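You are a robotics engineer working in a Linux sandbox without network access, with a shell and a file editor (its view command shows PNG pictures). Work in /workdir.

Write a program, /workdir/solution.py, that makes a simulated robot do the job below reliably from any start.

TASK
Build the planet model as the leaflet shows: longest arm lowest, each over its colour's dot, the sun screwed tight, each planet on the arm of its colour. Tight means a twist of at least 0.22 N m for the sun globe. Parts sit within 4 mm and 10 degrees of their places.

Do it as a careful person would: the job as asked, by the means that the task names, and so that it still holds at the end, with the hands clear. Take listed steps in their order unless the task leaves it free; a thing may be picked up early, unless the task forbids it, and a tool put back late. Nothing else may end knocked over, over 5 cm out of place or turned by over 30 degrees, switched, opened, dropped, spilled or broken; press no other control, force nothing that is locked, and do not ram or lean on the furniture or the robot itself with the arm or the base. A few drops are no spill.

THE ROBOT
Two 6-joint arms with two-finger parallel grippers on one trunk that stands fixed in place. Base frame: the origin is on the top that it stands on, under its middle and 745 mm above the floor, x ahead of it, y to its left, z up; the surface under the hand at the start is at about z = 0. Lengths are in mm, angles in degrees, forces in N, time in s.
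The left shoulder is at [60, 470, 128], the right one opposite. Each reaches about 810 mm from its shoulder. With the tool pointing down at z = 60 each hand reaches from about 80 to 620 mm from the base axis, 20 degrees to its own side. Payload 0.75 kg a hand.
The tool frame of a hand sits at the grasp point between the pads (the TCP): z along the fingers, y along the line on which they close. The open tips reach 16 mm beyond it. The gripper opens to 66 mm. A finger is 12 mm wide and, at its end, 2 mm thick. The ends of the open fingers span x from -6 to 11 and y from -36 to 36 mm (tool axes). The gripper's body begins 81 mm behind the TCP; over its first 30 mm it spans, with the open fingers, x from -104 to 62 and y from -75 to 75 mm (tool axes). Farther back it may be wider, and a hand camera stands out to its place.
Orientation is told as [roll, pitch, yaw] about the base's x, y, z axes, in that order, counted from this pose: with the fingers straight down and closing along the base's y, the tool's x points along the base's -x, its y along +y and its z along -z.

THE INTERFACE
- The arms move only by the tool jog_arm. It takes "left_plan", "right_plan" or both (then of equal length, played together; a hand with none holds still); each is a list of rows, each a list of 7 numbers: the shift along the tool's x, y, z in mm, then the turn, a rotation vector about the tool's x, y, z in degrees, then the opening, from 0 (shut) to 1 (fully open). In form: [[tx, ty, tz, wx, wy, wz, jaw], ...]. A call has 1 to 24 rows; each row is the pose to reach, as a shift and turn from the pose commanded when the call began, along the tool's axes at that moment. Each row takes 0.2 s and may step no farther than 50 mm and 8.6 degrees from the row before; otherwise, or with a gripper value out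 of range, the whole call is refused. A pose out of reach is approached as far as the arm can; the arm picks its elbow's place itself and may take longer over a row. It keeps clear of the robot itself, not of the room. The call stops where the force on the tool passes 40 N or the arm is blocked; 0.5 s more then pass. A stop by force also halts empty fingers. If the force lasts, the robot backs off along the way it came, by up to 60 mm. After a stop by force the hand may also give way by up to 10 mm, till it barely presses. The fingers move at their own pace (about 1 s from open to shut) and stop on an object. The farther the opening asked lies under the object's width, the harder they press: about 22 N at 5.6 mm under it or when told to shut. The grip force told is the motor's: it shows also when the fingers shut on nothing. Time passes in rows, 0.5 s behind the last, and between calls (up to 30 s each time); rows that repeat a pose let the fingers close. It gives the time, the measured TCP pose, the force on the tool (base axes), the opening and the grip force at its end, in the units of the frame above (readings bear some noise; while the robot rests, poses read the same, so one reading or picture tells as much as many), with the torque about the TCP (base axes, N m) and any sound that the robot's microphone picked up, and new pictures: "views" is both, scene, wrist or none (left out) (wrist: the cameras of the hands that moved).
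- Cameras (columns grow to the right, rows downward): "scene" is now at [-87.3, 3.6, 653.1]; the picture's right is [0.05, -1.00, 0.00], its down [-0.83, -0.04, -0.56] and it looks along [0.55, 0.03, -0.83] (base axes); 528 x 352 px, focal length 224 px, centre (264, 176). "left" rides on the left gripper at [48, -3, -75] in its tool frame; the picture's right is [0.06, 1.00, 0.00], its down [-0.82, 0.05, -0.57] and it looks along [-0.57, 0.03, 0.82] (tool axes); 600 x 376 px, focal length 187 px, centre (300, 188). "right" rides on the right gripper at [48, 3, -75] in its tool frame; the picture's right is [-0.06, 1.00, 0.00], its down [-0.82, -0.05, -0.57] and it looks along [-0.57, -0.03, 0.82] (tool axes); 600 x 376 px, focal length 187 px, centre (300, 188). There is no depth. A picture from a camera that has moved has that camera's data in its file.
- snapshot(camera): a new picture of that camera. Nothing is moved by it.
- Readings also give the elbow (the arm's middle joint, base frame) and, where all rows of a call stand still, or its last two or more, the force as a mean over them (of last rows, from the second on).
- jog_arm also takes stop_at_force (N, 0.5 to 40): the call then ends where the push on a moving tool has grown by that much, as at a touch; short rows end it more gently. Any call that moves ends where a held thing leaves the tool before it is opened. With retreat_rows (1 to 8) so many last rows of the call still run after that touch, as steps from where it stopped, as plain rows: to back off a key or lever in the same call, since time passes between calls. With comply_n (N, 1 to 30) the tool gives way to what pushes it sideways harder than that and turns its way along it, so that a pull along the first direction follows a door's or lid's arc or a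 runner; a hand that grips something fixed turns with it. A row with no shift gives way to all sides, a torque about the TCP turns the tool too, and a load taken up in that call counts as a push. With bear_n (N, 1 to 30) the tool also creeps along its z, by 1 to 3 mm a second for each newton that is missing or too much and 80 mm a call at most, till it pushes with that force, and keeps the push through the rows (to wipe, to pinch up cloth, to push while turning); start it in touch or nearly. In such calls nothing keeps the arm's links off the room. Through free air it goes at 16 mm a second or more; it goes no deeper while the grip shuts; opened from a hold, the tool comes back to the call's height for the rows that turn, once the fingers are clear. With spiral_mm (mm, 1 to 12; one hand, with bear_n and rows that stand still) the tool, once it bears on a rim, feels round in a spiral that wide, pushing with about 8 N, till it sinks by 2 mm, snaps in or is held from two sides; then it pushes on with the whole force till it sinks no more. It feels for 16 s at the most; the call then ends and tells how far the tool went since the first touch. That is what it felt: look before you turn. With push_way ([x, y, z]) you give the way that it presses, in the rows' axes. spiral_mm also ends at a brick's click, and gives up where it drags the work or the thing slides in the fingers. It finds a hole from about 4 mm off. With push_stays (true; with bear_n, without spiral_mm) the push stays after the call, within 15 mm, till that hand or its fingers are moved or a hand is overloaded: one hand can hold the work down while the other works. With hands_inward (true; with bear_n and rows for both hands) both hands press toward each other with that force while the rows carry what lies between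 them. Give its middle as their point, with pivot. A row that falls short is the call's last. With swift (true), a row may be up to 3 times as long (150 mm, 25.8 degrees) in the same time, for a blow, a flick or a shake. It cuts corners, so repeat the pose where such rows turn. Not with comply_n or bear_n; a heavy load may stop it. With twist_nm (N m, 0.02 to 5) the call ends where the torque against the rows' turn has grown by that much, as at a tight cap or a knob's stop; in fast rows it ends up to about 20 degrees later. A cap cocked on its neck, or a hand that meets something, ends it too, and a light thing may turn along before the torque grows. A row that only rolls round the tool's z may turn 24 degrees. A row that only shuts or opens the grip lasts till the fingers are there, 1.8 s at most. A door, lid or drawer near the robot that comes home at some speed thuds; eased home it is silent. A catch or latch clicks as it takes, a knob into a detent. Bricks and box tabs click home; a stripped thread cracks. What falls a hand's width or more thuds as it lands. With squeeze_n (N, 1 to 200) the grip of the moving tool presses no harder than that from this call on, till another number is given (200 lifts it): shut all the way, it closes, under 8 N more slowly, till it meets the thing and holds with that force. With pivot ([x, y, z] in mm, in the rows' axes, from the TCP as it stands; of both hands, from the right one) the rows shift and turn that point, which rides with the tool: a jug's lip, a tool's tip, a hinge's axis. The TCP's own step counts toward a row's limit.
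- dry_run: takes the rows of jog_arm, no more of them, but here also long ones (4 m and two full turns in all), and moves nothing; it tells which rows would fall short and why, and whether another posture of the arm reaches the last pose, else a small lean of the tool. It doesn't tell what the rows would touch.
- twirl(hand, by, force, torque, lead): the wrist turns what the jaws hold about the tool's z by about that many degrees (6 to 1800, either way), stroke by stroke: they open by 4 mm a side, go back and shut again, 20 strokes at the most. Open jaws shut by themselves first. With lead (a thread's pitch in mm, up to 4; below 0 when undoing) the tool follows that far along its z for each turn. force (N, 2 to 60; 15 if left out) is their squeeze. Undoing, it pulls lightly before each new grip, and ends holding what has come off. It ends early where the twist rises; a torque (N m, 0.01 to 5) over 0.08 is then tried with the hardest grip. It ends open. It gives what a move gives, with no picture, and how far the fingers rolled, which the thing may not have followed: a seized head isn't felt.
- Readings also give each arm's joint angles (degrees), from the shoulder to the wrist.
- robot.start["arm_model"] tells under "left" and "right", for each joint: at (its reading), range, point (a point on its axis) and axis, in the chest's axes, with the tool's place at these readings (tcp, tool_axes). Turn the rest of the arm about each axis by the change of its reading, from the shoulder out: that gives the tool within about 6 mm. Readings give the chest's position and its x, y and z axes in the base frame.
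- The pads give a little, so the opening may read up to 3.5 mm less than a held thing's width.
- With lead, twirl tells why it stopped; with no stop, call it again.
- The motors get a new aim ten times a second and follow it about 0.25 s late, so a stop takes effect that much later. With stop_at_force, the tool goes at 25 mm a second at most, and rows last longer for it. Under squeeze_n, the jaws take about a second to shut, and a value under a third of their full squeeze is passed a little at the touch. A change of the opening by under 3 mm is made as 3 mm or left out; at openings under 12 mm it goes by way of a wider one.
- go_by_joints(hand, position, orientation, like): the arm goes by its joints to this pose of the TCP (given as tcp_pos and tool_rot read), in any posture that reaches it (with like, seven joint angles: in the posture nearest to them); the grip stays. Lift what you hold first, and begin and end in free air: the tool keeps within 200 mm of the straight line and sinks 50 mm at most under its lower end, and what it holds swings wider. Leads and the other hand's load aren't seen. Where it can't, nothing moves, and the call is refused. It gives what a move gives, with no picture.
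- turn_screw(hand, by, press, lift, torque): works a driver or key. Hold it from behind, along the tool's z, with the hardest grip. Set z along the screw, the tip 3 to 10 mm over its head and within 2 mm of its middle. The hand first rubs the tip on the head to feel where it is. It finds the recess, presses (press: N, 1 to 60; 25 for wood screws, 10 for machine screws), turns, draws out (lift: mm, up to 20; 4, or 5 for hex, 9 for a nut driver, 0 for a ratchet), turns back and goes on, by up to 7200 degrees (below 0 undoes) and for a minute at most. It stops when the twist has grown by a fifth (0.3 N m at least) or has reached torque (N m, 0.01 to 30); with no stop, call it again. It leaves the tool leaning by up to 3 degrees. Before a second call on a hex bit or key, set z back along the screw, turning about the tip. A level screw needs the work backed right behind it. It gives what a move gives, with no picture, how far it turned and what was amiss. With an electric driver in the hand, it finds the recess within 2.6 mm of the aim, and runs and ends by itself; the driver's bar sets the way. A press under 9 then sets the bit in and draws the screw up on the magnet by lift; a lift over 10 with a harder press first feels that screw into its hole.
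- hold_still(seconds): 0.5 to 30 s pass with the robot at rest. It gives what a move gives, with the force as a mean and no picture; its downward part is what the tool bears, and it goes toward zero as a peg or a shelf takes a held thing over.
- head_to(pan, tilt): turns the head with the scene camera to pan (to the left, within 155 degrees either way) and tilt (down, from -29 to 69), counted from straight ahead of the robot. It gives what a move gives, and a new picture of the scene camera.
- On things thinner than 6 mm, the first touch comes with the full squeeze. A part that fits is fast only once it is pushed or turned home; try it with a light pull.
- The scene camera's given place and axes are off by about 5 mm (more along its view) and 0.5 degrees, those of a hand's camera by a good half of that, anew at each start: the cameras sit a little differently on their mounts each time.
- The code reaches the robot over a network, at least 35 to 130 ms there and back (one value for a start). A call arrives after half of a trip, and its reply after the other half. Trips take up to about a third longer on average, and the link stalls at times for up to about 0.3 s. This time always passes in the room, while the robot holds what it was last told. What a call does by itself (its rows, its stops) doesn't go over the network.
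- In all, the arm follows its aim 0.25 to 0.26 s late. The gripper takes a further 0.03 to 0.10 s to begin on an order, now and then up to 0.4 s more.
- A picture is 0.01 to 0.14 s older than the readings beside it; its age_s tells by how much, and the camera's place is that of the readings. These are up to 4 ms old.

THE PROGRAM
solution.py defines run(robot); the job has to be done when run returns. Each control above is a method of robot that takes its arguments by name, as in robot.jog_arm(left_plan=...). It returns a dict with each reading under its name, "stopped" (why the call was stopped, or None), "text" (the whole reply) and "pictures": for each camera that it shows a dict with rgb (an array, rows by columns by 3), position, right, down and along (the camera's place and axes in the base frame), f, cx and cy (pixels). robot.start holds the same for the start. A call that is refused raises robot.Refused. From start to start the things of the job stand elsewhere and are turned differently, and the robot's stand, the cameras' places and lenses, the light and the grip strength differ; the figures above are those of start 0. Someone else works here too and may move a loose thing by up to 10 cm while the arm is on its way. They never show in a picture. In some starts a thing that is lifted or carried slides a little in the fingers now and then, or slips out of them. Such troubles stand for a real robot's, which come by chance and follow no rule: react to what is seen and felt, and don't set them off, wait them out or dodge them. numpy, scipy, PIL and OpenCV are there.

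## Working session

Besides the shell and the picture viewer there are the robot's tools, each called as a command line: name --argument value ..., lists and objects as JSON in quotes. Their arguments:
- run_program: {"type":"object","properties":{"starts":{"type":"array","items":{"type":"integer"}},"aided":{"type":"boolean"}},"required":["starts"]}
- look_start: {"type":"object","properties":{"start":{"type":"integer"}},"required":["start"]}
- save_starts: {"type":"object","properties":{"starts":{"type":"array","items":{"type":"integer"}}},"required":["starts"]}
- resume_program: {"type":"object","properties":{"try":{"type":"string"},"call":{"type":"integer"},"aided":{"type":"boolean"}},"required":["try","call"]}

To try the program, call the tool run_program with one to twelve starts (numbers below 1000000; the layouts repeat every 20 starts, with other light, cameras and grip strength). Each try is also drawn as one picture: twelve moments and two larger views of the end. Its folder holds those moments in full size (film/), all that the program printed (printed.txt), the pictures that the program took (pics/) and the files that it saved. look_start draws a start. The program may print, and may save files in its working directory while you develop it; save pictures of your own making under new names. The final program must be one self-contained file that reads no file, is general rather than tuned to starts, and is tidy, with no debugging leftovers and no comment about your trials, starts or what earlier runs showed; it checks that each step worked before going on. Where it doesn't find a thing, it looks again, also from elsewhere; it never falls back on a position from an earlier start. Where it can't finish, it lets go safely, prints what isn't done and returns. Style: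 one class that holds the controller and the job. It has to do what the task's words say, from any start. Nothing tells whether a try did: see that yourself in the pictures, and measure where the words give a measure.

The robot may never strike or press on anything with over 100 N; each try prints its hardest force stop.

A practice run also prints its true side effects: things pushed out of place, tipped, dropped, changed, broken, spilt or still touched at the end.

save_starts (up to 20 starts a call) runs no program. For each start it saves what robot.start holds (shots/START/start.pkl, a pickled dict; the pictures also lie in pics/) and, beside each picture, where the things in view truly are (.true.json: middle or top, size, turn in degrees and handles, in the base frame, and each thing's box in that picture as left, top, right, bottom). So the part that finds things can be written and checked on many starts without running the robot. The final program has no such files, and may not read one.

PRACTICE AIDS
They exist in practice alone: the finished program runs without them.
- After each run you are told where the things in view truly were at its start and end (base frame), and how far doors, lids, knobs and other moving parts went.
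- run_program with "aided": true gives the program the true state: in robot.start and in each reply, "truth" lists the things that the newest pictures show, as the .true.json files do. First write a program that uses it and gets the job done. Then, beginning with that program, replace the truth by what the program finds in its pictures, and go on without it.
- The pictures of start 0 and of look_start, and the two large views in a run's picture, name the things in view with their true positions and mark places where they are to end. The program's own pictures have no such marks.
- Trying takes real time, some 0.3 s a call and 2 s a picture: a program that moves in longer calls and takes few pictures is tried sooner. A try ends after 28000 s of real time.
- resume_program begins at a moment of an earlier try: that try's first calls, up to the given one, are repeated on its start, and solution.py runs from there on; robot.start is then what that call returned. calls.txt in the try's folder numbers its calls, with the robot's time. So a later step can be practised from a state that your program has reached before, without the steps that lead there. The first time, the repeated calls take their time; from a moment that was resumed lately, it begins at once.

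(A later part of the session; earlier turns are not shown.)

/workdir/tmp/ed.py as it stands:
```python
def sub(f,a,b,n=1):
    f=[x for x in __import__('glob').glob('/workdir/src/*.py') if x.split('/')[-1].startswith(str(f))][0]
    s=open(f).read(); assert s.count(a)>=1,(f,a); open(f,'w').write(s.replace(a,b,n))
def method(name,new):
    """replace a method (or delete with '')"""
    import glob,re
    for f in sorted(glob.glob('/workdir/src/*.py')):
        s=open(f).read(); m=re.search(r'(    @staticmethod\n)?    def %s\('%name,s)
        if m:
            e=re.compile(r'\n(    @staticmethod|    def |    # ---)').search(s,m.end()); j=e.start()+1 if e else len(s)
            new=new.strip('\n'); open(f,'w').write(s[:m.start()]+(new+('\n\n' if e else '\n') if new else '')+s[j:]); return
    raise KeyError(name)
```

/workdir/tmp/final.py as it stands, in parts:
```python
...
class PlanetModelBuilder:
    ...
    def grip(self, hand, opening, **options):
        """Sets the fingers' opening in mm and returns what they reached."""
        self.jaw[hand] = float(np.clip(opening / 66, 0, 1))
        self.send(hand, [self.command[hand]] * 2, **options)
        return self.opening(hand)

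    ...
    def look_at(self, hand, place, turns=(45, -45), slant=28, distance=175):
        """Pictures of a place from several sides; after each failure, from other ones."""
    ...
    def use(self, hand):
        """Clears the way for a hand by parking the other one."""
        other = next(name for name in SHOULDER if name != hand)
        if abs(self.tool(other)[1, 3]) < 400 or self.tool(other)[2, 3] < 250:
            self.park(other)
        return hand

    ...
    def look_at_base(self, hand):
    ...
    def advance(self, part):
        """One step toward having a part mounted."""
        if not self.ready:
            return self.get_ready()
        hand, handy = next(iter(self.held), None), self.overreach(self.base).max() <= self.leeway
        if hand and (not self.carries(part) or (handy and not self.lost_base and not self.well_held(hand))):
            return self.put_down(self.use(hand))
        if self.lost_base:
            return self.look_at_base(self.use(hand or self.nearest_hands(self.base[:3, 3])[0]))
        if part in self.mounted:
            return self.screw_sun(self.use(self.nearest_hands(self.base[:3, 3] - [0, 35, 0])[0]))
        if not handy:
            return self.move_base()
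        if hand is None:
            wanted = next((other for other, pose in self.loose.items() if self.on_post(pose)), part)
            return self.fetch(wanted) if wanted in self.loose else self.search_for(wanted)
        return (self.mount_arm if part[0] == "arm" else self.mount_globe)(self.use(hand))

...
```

View /workdir/tmp/end_a.png

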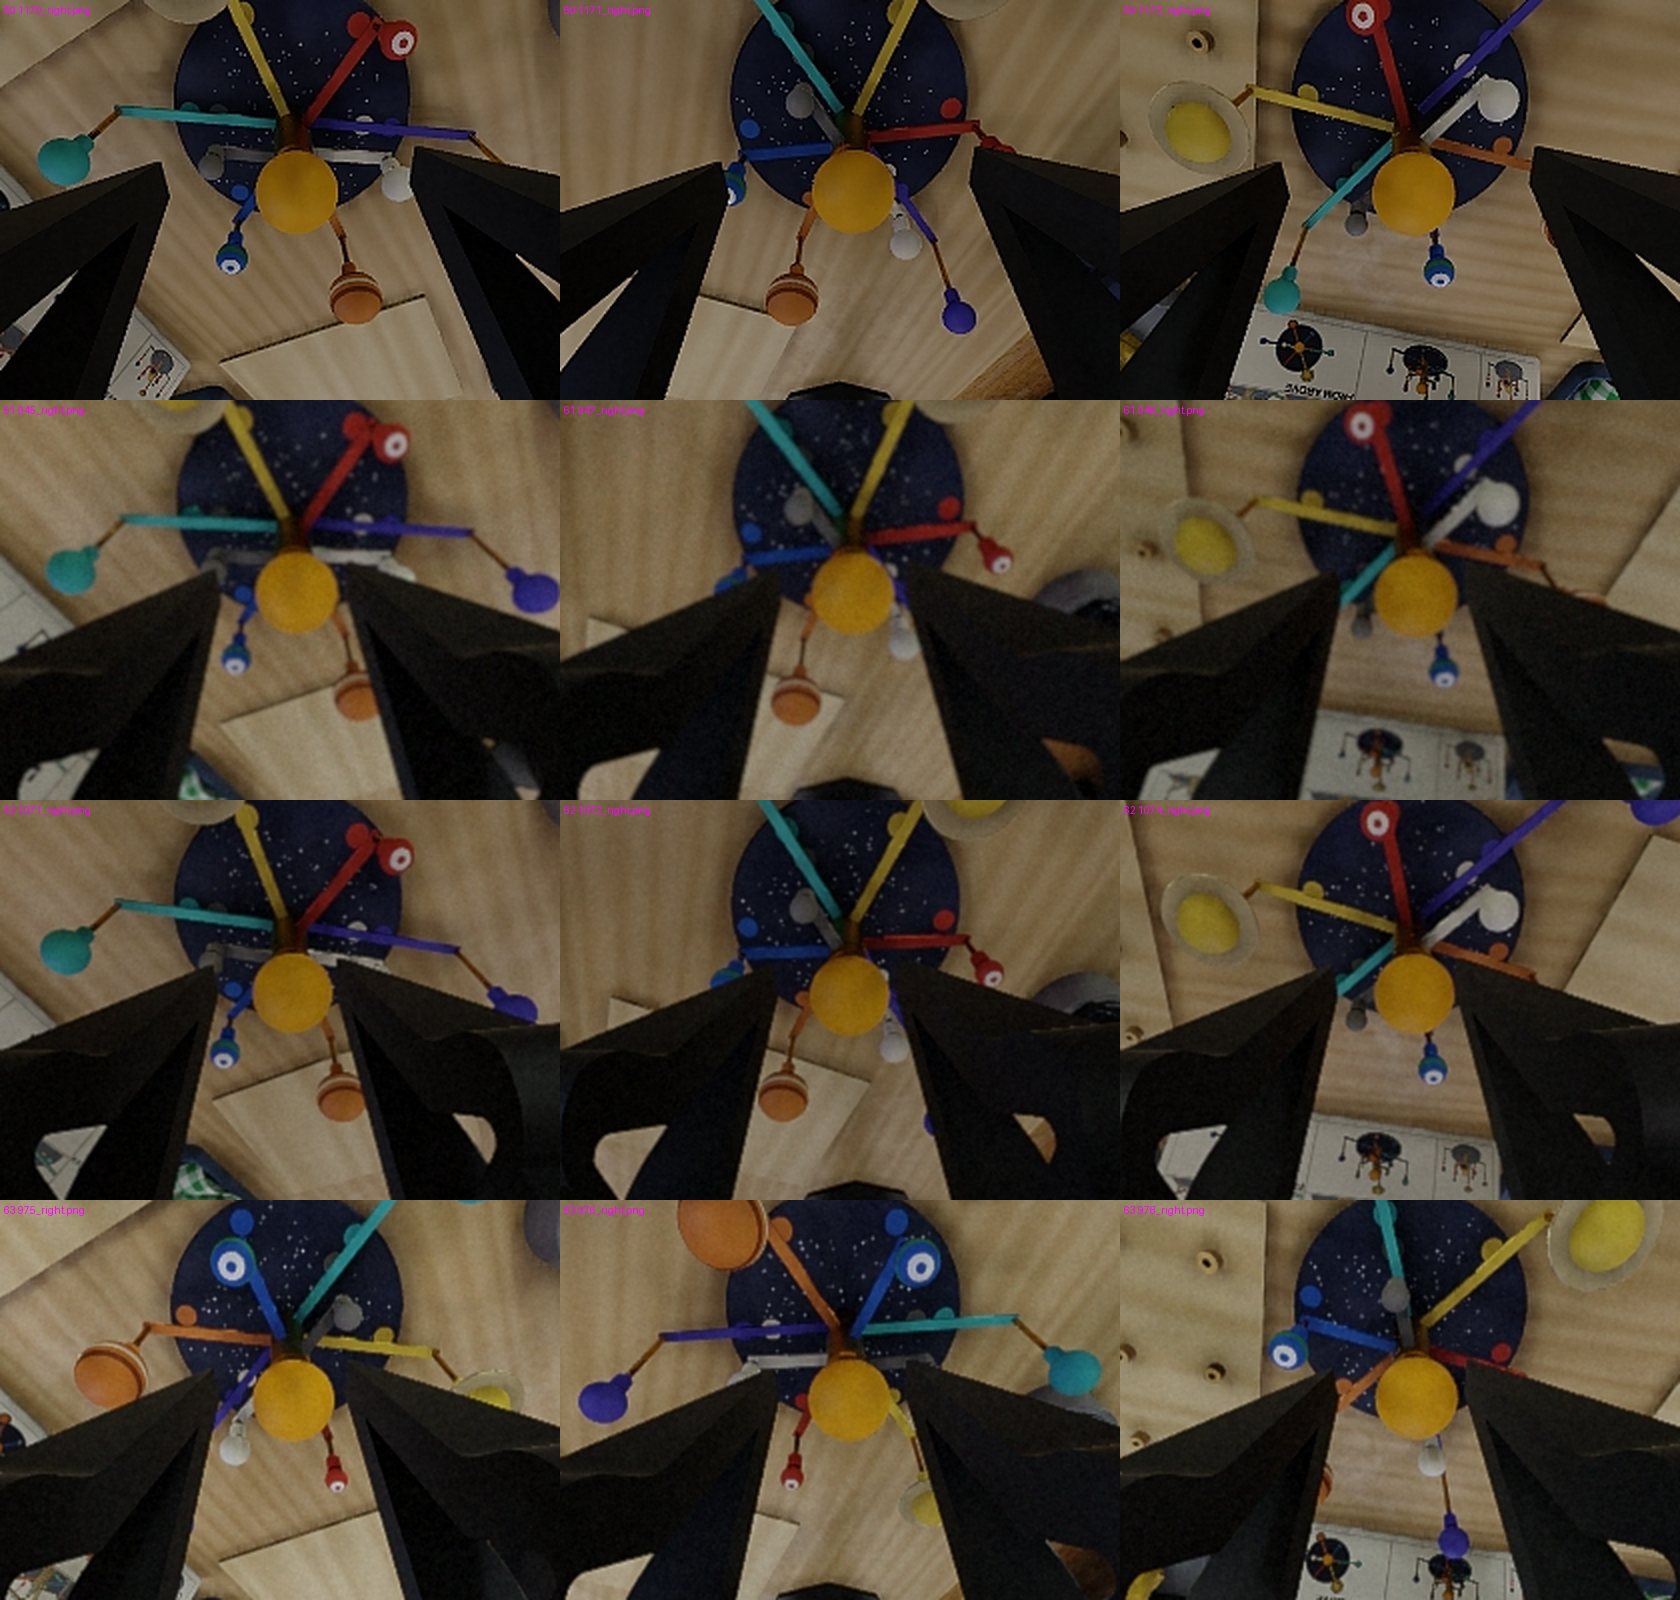

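View /workdir/tmp/end_b.png

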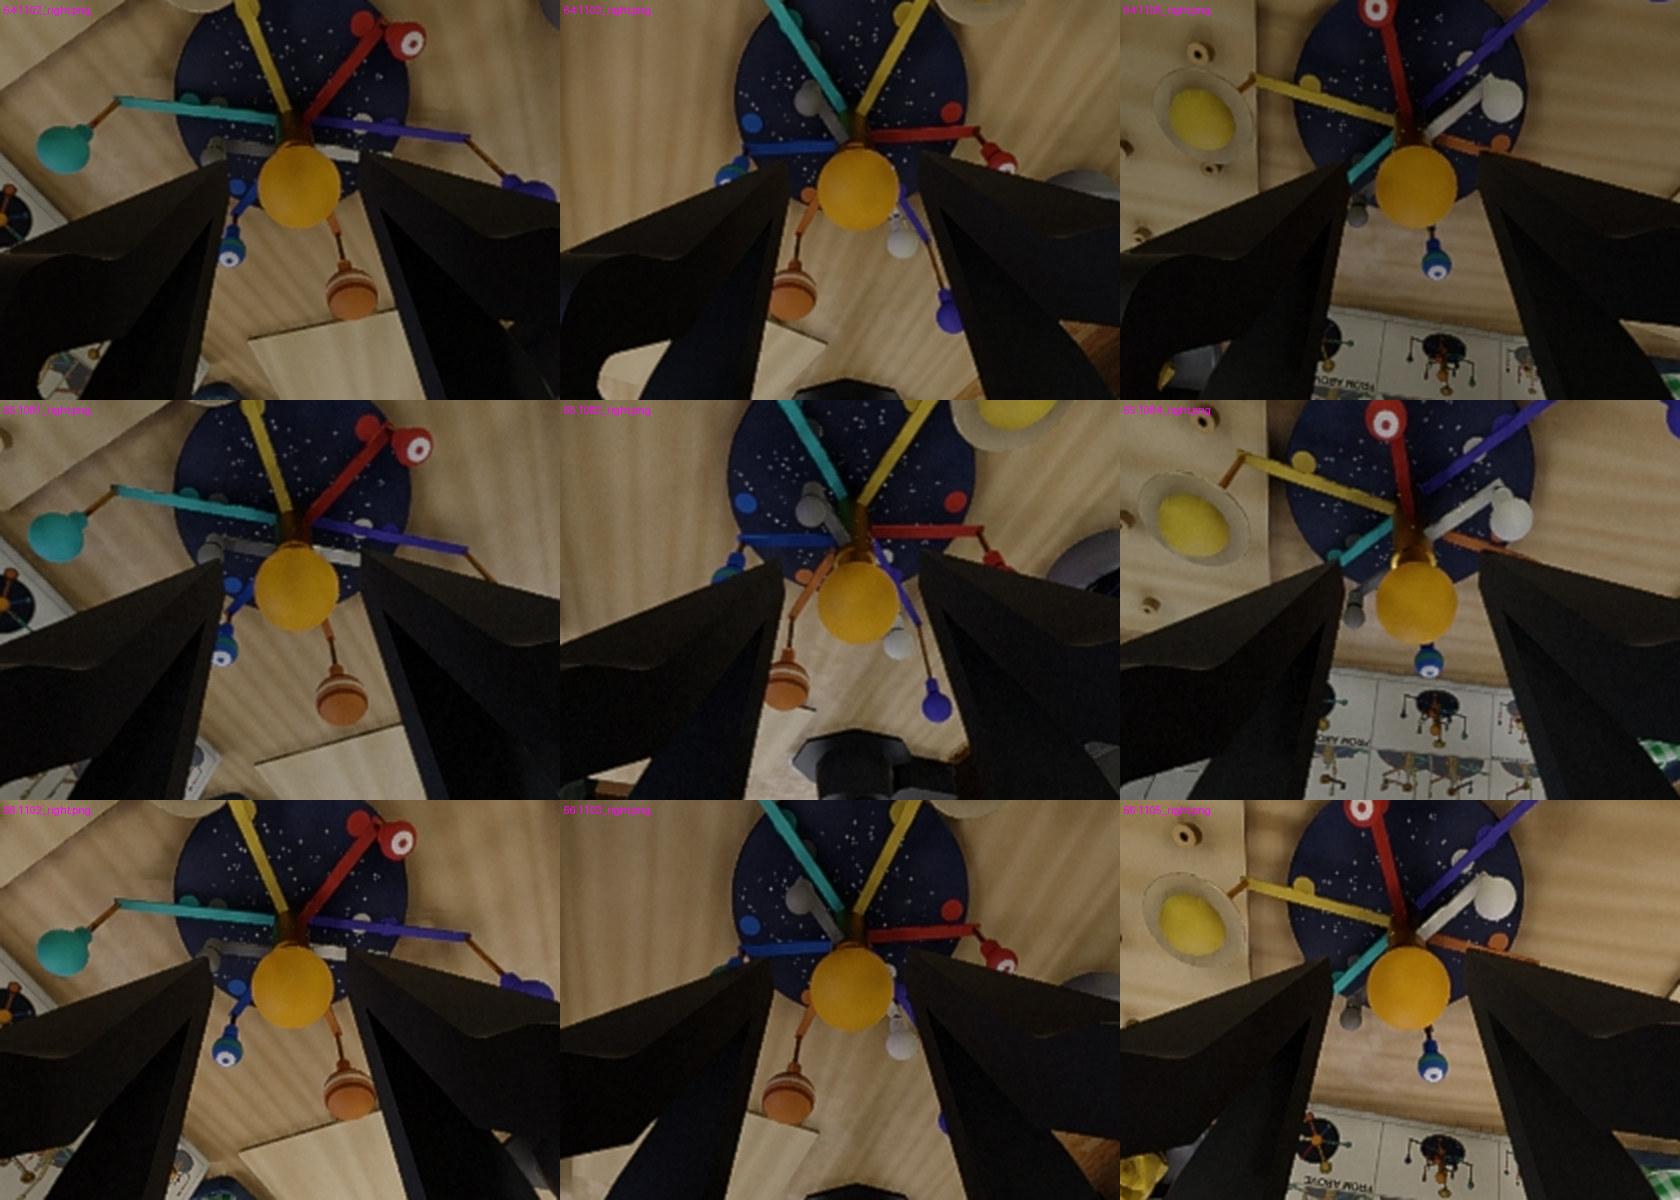

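View /workdir/tmp/end_c.png

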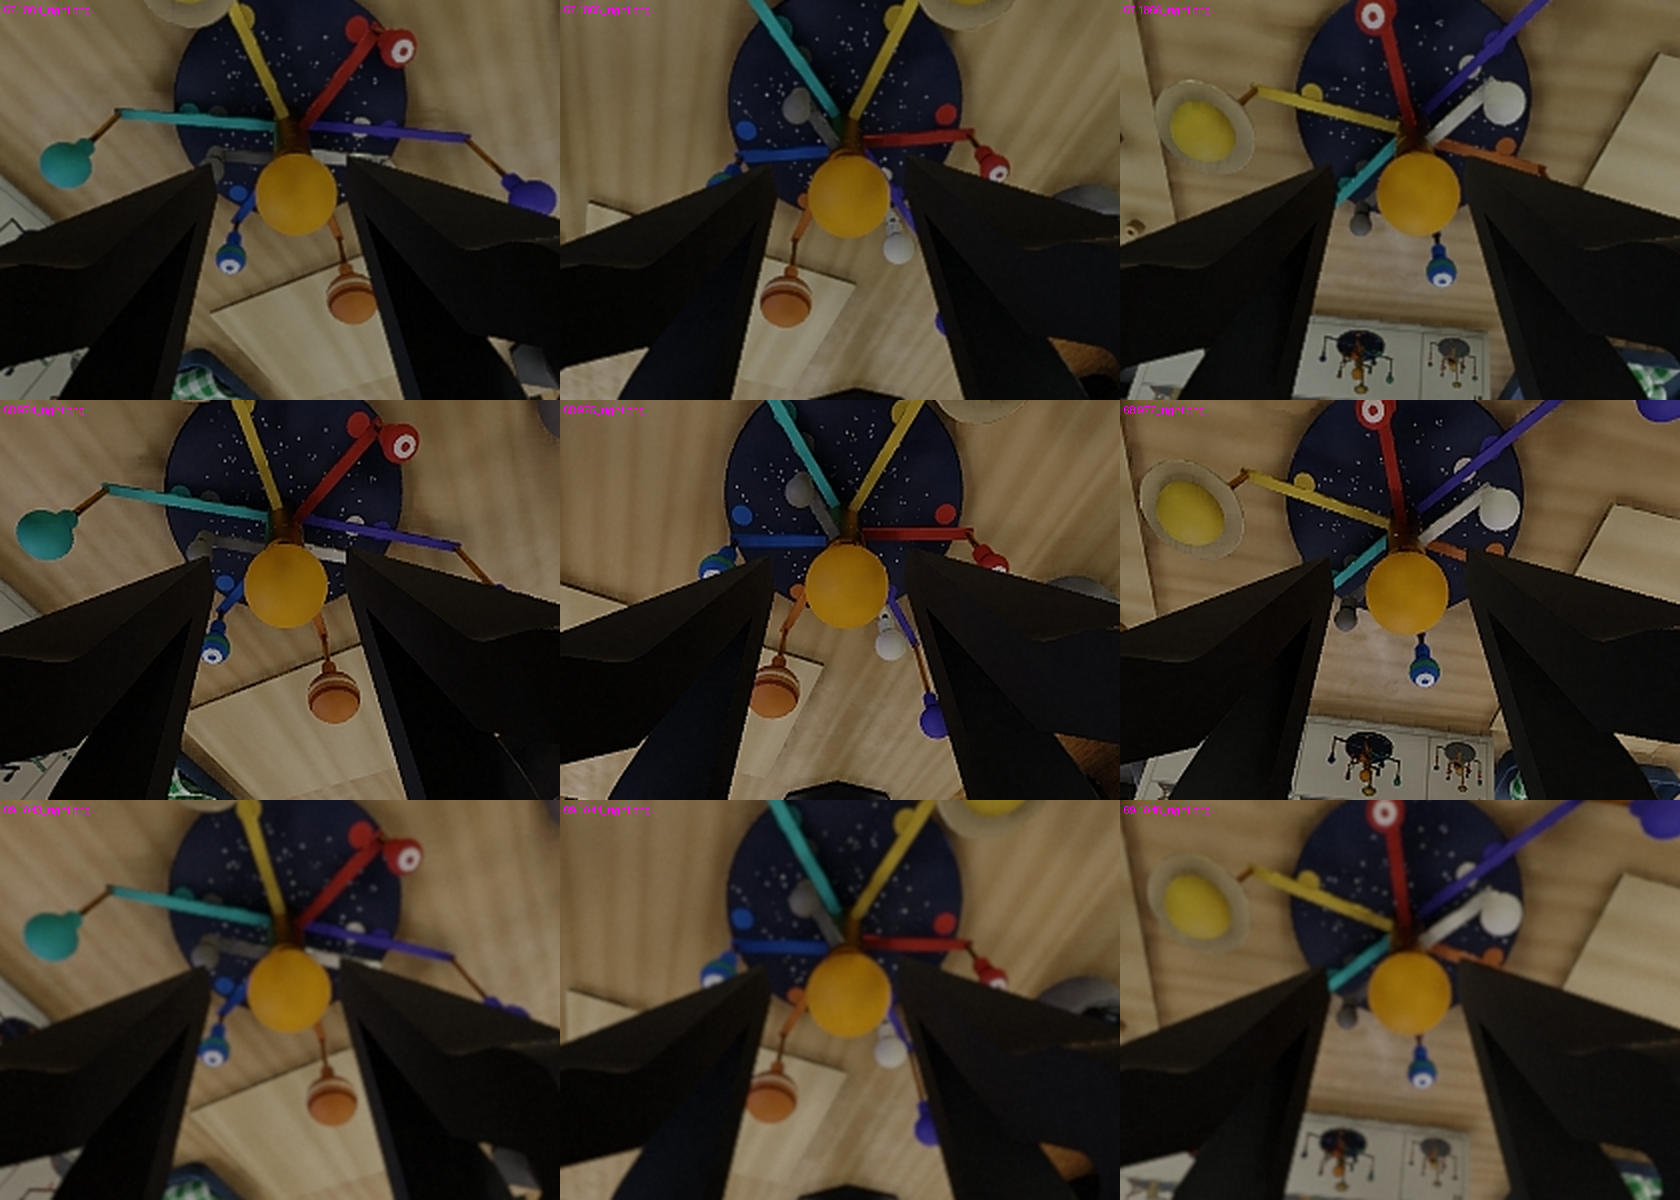

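```bash
cd /workdir && cat src/10_motion.py
```

```text
    def __init__(self, robot):
        self.robot = robot
        self.reading = robot.start
        self.chain, self.mount, self.first_angles, self.errors, self.white = {}, {}, {}, {}, {}
        self.command, self.jaw, self.drag = {}, {}, {}
        self.base, self.lost_base, self.leeway = None, False, 24.0
        # loose parts in the room's frame, mounted parts in the base's frame, each hand's part in its tool's frame
        self.loose, self.mounted, self.held = {}, {}, {}
        self.boards, self.failed_grips, self.trouble, self.failures = {}, [], None, 0
        self.ready, self.tight = False, False
        # how many pictures in a row have failed to show the held part well
        self.unseen = 0
        for hand in SHOULDER:
            model = robot.start["arm_model"][hand]
            chest = np.array([0.0, 0.0, SHOULDER[hand][2]])
            axes = unit(np.array(model["axis"])[JOINTS])
            left, _, right = np.linalg.svd(np.array(model["tool_axes"]).T)
            tool = frame(model["tcp"] + chest, left @ right)
            self.chain[hand] = (np.array(model["at"])[JOINTS], np.array(model["point"])[JOINTS] + chest,
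                                axes, tool, np.array(model["range"])[JOINTS])
            self.mount[hand] = inv(tool) @ self.stated_camera(robot.start["pictures"][hand])
            # the joints' offsets (6), the arm's shift (3) and the camera's offset on its mount (6)
            self.errors[hand] = np.zeros(15)
            self.first_angles[hand] = self.command[hand] = self.joints(hand)
            self.jaw[hand] = 1.0
            self.drag[hand] = np.zeros((2, 6))

    # ------------------------------------------------------------------ kinematics

    def forward(self, hand, angles, jacobian=False):
        """Tool pose as the robot reckons it and, if asked, its change per degree of each joint."""
        rest, points, axes, tool, _ = self.chain[hand]
        pose, lines = np.eye(4), []
        for point, axis, angle in zip(points, axes, angles - rest):
            lines.append((pose[:3, :3] @ point + pose[:3, 3], pose[:3, :3] @ axis))
            turn = rot(axis * angle)
            pose = pose @ frame(point - turn @ point, turn)
        pose = pose @ tool
        if not jacobian:
            return pose
        points, axes = np.array(lines).transpose(1, 0, 2)
        return pose, np.vstack([np.radians(np.cross(axes, pose[:3, 3] - points)).T, axes.T])

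    def inverse(self, hand, pose, seed):
        """Joint angles near `seed` for which the robot reckons this pose; None if there are none."""
        angles = np.array(seed, float)
        for _ in range(25):
            now, jacobian = self.forward(hand, angles, True)
            error = np.r_[pose[:3, 3] - now[:3, 3], rotvec(pose[:3, :3] @ now[:3, :3].T)]
            if abs(error).max() < 1e-3:
                return angles
            step = np.linalg.lstsq(jacobian, error, rcond=1e-6)[0]
            angles += step * min(1.0, 30 / abs(step).max())
        return None

    def true_pose(self, hand, angles, errors=None):
        """Where the tool truly is at these joint readings."""
        errors = self.errors[hand] if errors is None else errors
        return frame(errors[6:9]) @ self.forward(hand, angles + errors[:6])

    def true_angles(self, hand, pose, seed):
        """Joint readings near `seed` at which the tool truly has this pose, or None."""
        errors = self.errors[hand]
        angles = self.inverse(hand, frame(-errors[6:9]) @ pose, seed + errors[:6])
        return None if angles is None else angles - errors[:6]

    def posture(self, hand, pose, margin=6.0):
        """Joint readings for a true pose, elbow up and clear of the limits; None if it is out of reach."""
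        wrist = wrist_of(hand, pose)
        if not (100 < norm(wrist[:2]) and norm(wrist) < 601 - 2 * margin):
            return None
        axes, limits = self.chain[hand][2], self.chain[hand][4]
        seed = np.array([azimuth(wrist) * axes[0, 2], 0, 90, 0, 80, 0])
        straight, jacobian = self.forward(hand, seed, True)
        left = straight[:3, :3].T @ pose[:3, :3]
        seed[5] = azimuth([left[0, 0] + left[1, 1], left[1, 0] - left[0, 1]]) * (jacobian[3:, 5] @ straight[:3, 2])
        angles = self.true_angles(hand, pose, seed)
        if angles is None:
            return None
        angles = wrap(angles)
        inside = (angles > limits[:, 0] + margin) & (angles < limits[:, 1] - margin)
        return angles if inside.all() and angles[4] > 12 and abs(angles[3]) < 75 else None

    def needed_posture(self, hand, pose, margin=1.0):
        """Joint readings for a pose that the hand has to reach."""
        angles = self.posture(hand, pose, margin)
        if angles is None:
            raise Trouble(f"the {hand} hand can't reach {np.round(pose[:3, 3])}")
        return angles

    def joints(self, hand):
        """Joint readings, refined by the finer reading of the tool's pose."""
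        roll, pitch, yaw = self.reading[hand + "_tool_rot"]
        turn = rot([0, 0, yaw]) @ rot([0, pitch, 0]) @ rot([roll, 0, 0]) @ tool_turn(0, 0)
        coarse = np.array(self.reading[hand + "_joint angles"])[JOINTS]
        fine = self.inverse(hand, frame(self.reading[hand + "_tcp_pos"], turn), coarse)
        return coarse if fine is None else fine

    def tool(self, hand):
        return self.true_pose(hand, self.joints(hand))

    def opening(self, hand):
        return self.reading[hand + "_gripper_width"]

    # ------------------------------------------------------------------ motion

    def dead_band(self, hand, angles):
        """How far a joint's command must lead it to move it down (first row) or up (second row)."""
        pose, jacobian = self.forward(hand, angles, True)
        weight = -np.degrees(jacobian[2] + np.cross(jacobian[3:].T, np.radians(-120 * pose[:3, 2]))[:, 2]) / 1000
        low = [-0.19, min(-5.7 * weight[1], -0.5), -0.9, -0.12 - 5 * weight[3], -0.22 - 6 * weight[4], -0.2]
        high = [0.16, 0.35 - 1.35 * weight[1], 0.15, 0.14 - 5 * weight[3], 0.22 - 6 * weight[4], 0.18]
        return np.array([low, high]) + self.drag[hand]

    def send(self, hand, commands, look=False, **options):
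        """Plays a list of joint commands as rows of jog_arm; with `look`, returns the hand's picture at the end."""
        rows, last = [], self.command[hand]
        for angles in commands:
            for count in range(1, 200):
                poses = [self.forward(hand, each) for each in np.linspace(last, angles, count + 1)]
                steps = [inv(start) @ end for start, end in zip(poses, poses[1:])]
                short = all(norm(step[:3, 3]) < 46 and norm(rotvec(step)) < 8 for step in steps)
                if short and abs(angles - last).max() < 20 * count:
                    break
            rows += list(np.linspace(last, angles, count + 1)[1:])
            last = angles
        while rows:
            size = -(-len(rows) // -(-len(rows) // 22))
            batch, rows = rows[:size], rows[size:]
            origin = inv(self.forward(hand, self.command[hand]))
            steps = [origin @ self.forward(hand, angles) for angles in batch]
            plan = [[*map(float, step[:3, 3]), *map(float, rotvec(step)), float(self.jaw[hand])] for step in steps]
            views = "wrist" if look and not rows else "none"
            self.reading = self.robot.jog_arm(**{hand + "_plan": plan}, views=views, **options)
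            self.command[hand] = batch[-1]
            reason = self.reading["stopped"] or ("out of reach" in self.reading["text"] and "out of reach")
            if reason:
                self.take_command()
                raise Trouble(f"the {hand} hand was stopped: {reason}")
        return self.view(hand) if look else None

    def take_command(self):
        """Gives both hands an absolute order to stay where they are, so that their commands are known exactly."""
        for hand in SHOULDER:
            angles = self.joints(hand)
            angles = angles + self.dead_band(hand, angles).mean(0)
            pose = self.forward(hand, angles)
            turn = Rotation.from_matrix(pose[:3, :3] @ tool_turn(0, 0)).as_euler("xyz", degrees=True)
            with suppress(self.robot.Refused):
                self.reading = self.robot.go_by_joints(hand=hand, position=pose[:3, 3].tolist(),
                                                       orientation=turn.tolist(), like=np.insert(angles, 2, 0).tolist())
            self.command[hand] = angles

    def follow(self, hand, path, look=False, rest=0):
        """Takes the joints along a path, leading each one by its friction, and lets them rest for some rows."""
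        now = self.joints(hand)
        lead, commands = self.command[hand] - now, []
        for index, angles in enumerate(path):
            low, high = self.dead_band(hand, angles)
            change = angles - now
            moving, before = abs(change) > 0.015, lead
            lead = np.where(moving, np.where(change > 0, high, low), np.clip(lead, low + 0.05, high - 0.05))
            if index == 0 and abs(lead - before).max() > 0.7:
                commands += [now + before + (lead - before) * share for share in (0.45, 0.8)]
            now = np.where(moving, angles, now)
            commands.append(now + lead)
        return self.send(hand, commands + commands[-1:] * rest, look)

    def swing(self, hand, start, goal):
        """A path of small steps that is straight in the joints' angles."""
        way = np.array([self.forward(hand, angles)[:3, 3] for angles in np.linspace(start, goal, 6)])
        turn = norm(rotvec(inv(self.forward(hand, start)) @ self.forward(hand, goal)))
        count = int(max(norm(np.diff(way, axis=0), axis=1).sum() / 30, abs(goal - start).max() / 7, turn / 6.5)) + 1
        return list(np.linspace(start, goal, count + 1)[1:])

    def above(self, hand, angles, height):
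        """Joint readings with the tool that much higher, drawn in or out as far as its reach demands."""
        pose = raised(self.true_pose(hand, angles), height)
        inward = unit((SHOULDER[hand] - pose[:3, 3]) * [1, 1, 0])
        for shift in (0, 15, -15, 30, -30, 50, -50, 75, 100, 130):
            found = self.posture(hand, frame(inward * shift) @ pose, 2.0)
            if found is not None and abs(found - angles).max() < 90:
                return found
        return angles

    def exit_from(self, hand, angles, level):
        """Waypoints from a pose up to a level and out of the robot's own way, where the hand can turn freely."""
        pose = self.true_pose(hand, angles)
        way = [angles, self.above(hand, angles, level - pose[2, 3]) if level > pose[2, 3] + 5 else angles]
        pose = self.true_pose(hand, way[-1])
        outward = (pose[:3, 3] - SHOULDER[hand]) * [1, 1, 0]
        if norm(outward) >= NEAR_BODY:
            return way
        outside = self.posture(hand, frame(unit(outward) * NEAR_BODY - outward) @ pose, 2.0)
        return way if outside is None else way + [outside]

    def travel(self, hand, pose, look=False):
        """Goes to a pose through free air, rising on the way as far as the things in the room demand."""
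        goal, now = self.needed_posture(hand, pose, 2.0), self.joints(hand)
        obstacles, best = self.obstacles(), (-np.inf, None)
        for level in (0, 130, 160, 190, 220, 250, 290):
            way = self.exit_from(hand, now, level) + self.exit_from(hand, goal, level)[::-1]
            legs = [self.swing(hand, start, end) for start, end in zip(way, way[1:])]
            passage = sum(legs[1:-1], way[1:2])
            room = min(self.room(hand, self.true_pose(hand, angles), obstacles) for angles in passage)
            if room > best[0] + 2:
                best = (room, sum(legs, []))
            if room > 18:
                break
        path = [now]
        for angles in best[1]:
            path += [angles] if abs(angles - path[-1]).max() > 1e-6 else []
        ending = [goal + (path[max(len(path) - 2, 0)] - goal) * share for share in (0.4, 0.1, 0)]
        return self.follow(hand, path[1:-1] + ending, look, rest=1)

    def hover(self, hand, pose, height):
        """Goes to a place above a pose, or as nearly above it as the arm reaches."""
        self.travel(hand, self.true_pose(hand, self.above(hand, self.needed_posture(hand, pose), height)))

    def glide(self, hand, pose, step, rest=0):
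        """Goes to a pose in a straight line, `step` mm a row."""
        start, angles = self.tool(hand), self.joints(hand)
        shift, turn = pose[:3, 3] - start[:3, 3], rotvec(pose[:3, :3] @ start[:3, :3].T)
        count = int(max(norm(shift) / step, norm(turn) / min(6, step))) + 1
        shares = np.linspace(0, 1, count + 1)[1:]
        if norm(shift) / count > 3:
            shares = np.r_[shares[:-1], 1 - 0.4 / count, 1 - 0.12 / count, 1]
        path = []
        for share in shares:
            between = frame(start[:3, 3] + shift * share, rot(turn * share) @ start[:3, :3])
            angles = self.true_angles(hand, between, angles)
            if angles is None:
                raise Trouble(f"the {hand} hand can't reach {np.round(pose[:3, 3])}")
            path.append(angles)
        self.follow(hand, path, rest=rest)

    def point_jacobian(self, hand, point):
        """Change of a point of the tool, and of the tool's turn, per degree of each joint."""
        tool, jacobian = self.forward(hand, self.joints(hand) + self.errors[hand][:6], True)
        jacobian[:3] += np.radians(np.cross(jacobian[3:].T, tool[:3, :3] @ np.asarray(point, float))).T
        return jacobian

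    def settle(self, hand, pose, point=(0, 0, 0), within=0.35, height=1.5, turn=1.0, tries=6):
        """Nudges the sticky joints until a point of the tool lies where `pose` puts it."""
        scale = np.array([1 / within, 1 / within, 1 / height, 1 / turn, 1 / turn, 1 / turn])
        for attempt in range(tries + 1):
            now, tool = self.joints(hand), self.tool(hand)
            error = np.r_[apply(pose, point) - apply(tool, point), rotvec(pose[:3, :3] @ tool[:3, :3].T)]
            if attempt == tries or max(norm((error * scale)[:2]), abs(error * scale)[2:].max()) < 1 + 0.07 * attempt:
                break
            jacobian = self.point_jacobian(hand, point) * scale[:, None]
            best = (np.inf, None)
            for free in np.array(np.meshgrid(*[[False, True]] * 6)).reshape(6, -1).T[1:]:
                change = np.zeros(6)
                change[free] = np.linalg.lstsq(jacobian[:, free], error * scale, rcond=None)[0]
                scatter = (norm(jacobian, axis=0) * JOINT_SCATTER)[free]
                cost = norm(jacobian @ change - error * scale) ** 2 + 0.4 * norm(scatter) ** 2
                best = min(best, (cost, change), key=lambda pair: pair[0])
            self.follow(hand, [now + best[1]])
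            self.learn_drag(hand, now, best[1])

    def learn_drag(self, hand, before, wanted):
        """Corrects the dead band by what a small free move of the joints fell short or overshot."""
        missed = wanted - (self.joints(hand) - before)
        for joint in np.nonzero(abs(wanted) > 0.015)[0]:
            side = int(wanted[joint] > 0)
            self.drag[hand][side, joint] += np.clip(0.25 * missed[joint], -0.06, 0.06)
        self.drag[hand] = np.clip(self.drag[hand], -0.3, 0.3)

    def sink(self, hand, depth, point=(0, 0, 0), step=1.0):
        """Lowers a point of the tool by the shoulder alone, which leaves it in line."""
        now, slope = self.joints(hand), self.point_jacobian(hand, point)[2, 1]
        self.follow(hand, np.linspace(now, now - np.eye(6)[1] * depth / slope, int(abs(depth) / step) + 2)[1:])

    def grip(self, hand, opening, **options):
        """Sets the fingers' opening in mm and returns what they reached."""
        self.jaw[hand] = float(np.clip(opening / 66, 0, 1))
        self.send(hand, [self.command[hand]] * 2, **options)
        return self.opening(hand)

    def note(self, *words):
        pass

    def checkpoint(self, part):
        pass
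```

```bash
cd /workdir && python - <<'E'
import sys
sys.path.insert(0,'/workdir/tmp')
from ed import *
sub('80', '''        if self.lost_base:
            self.look_at_base(self.use("right"))
        views = self.look_at(''', '''        if "right" not in self.held:
            self.grip("right", 66)
        if self.lost_base:
            self.look_at_base(self.use("right"))
        views = self.look_at(''')
E
python dev/build.py && diff tmp/final.py tmp/final_046.py; timeout 500 python tmp/t6.py 046_start167 2>&1 | grep -c EXC; cp tmp/final.py tmp/final_049.py; cp tmp/final.py solution.py
```

```text
2145 lines; longest 120 over 130: 0
1266,1270c1266,1267
<         # close to a shoulder, the hand has room only if it points straight away from it
<         outward = [pose[:2, 3] - shoulder[:2] for shoulder in SHOULDER.values()]
<         ways = [azimuth(way) for way in outward if norm(way) < NEAR_BODY] + list(start + np.arange(0, 360, 15))
<         for way, lean in product(ways, range(-36, 49, 6)):
<             tool = frame(pose[:3, 3], tool_turn(way, lean)) @ frame([-PAD_MIDDLE, 0, beyond - 16])
---
>         for way, lean in product(range(0, 360, 15), range(-36, 49, 6)):
>             tool = frame(pose[:3, 3], tool_turn(start + way, lean)) @ frame([-PAD_MIDDLE, 0, beyond - 16])
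2103,2104d2099
<         if "right" not in self.held:
<             self.grip("right", 66)
0
```

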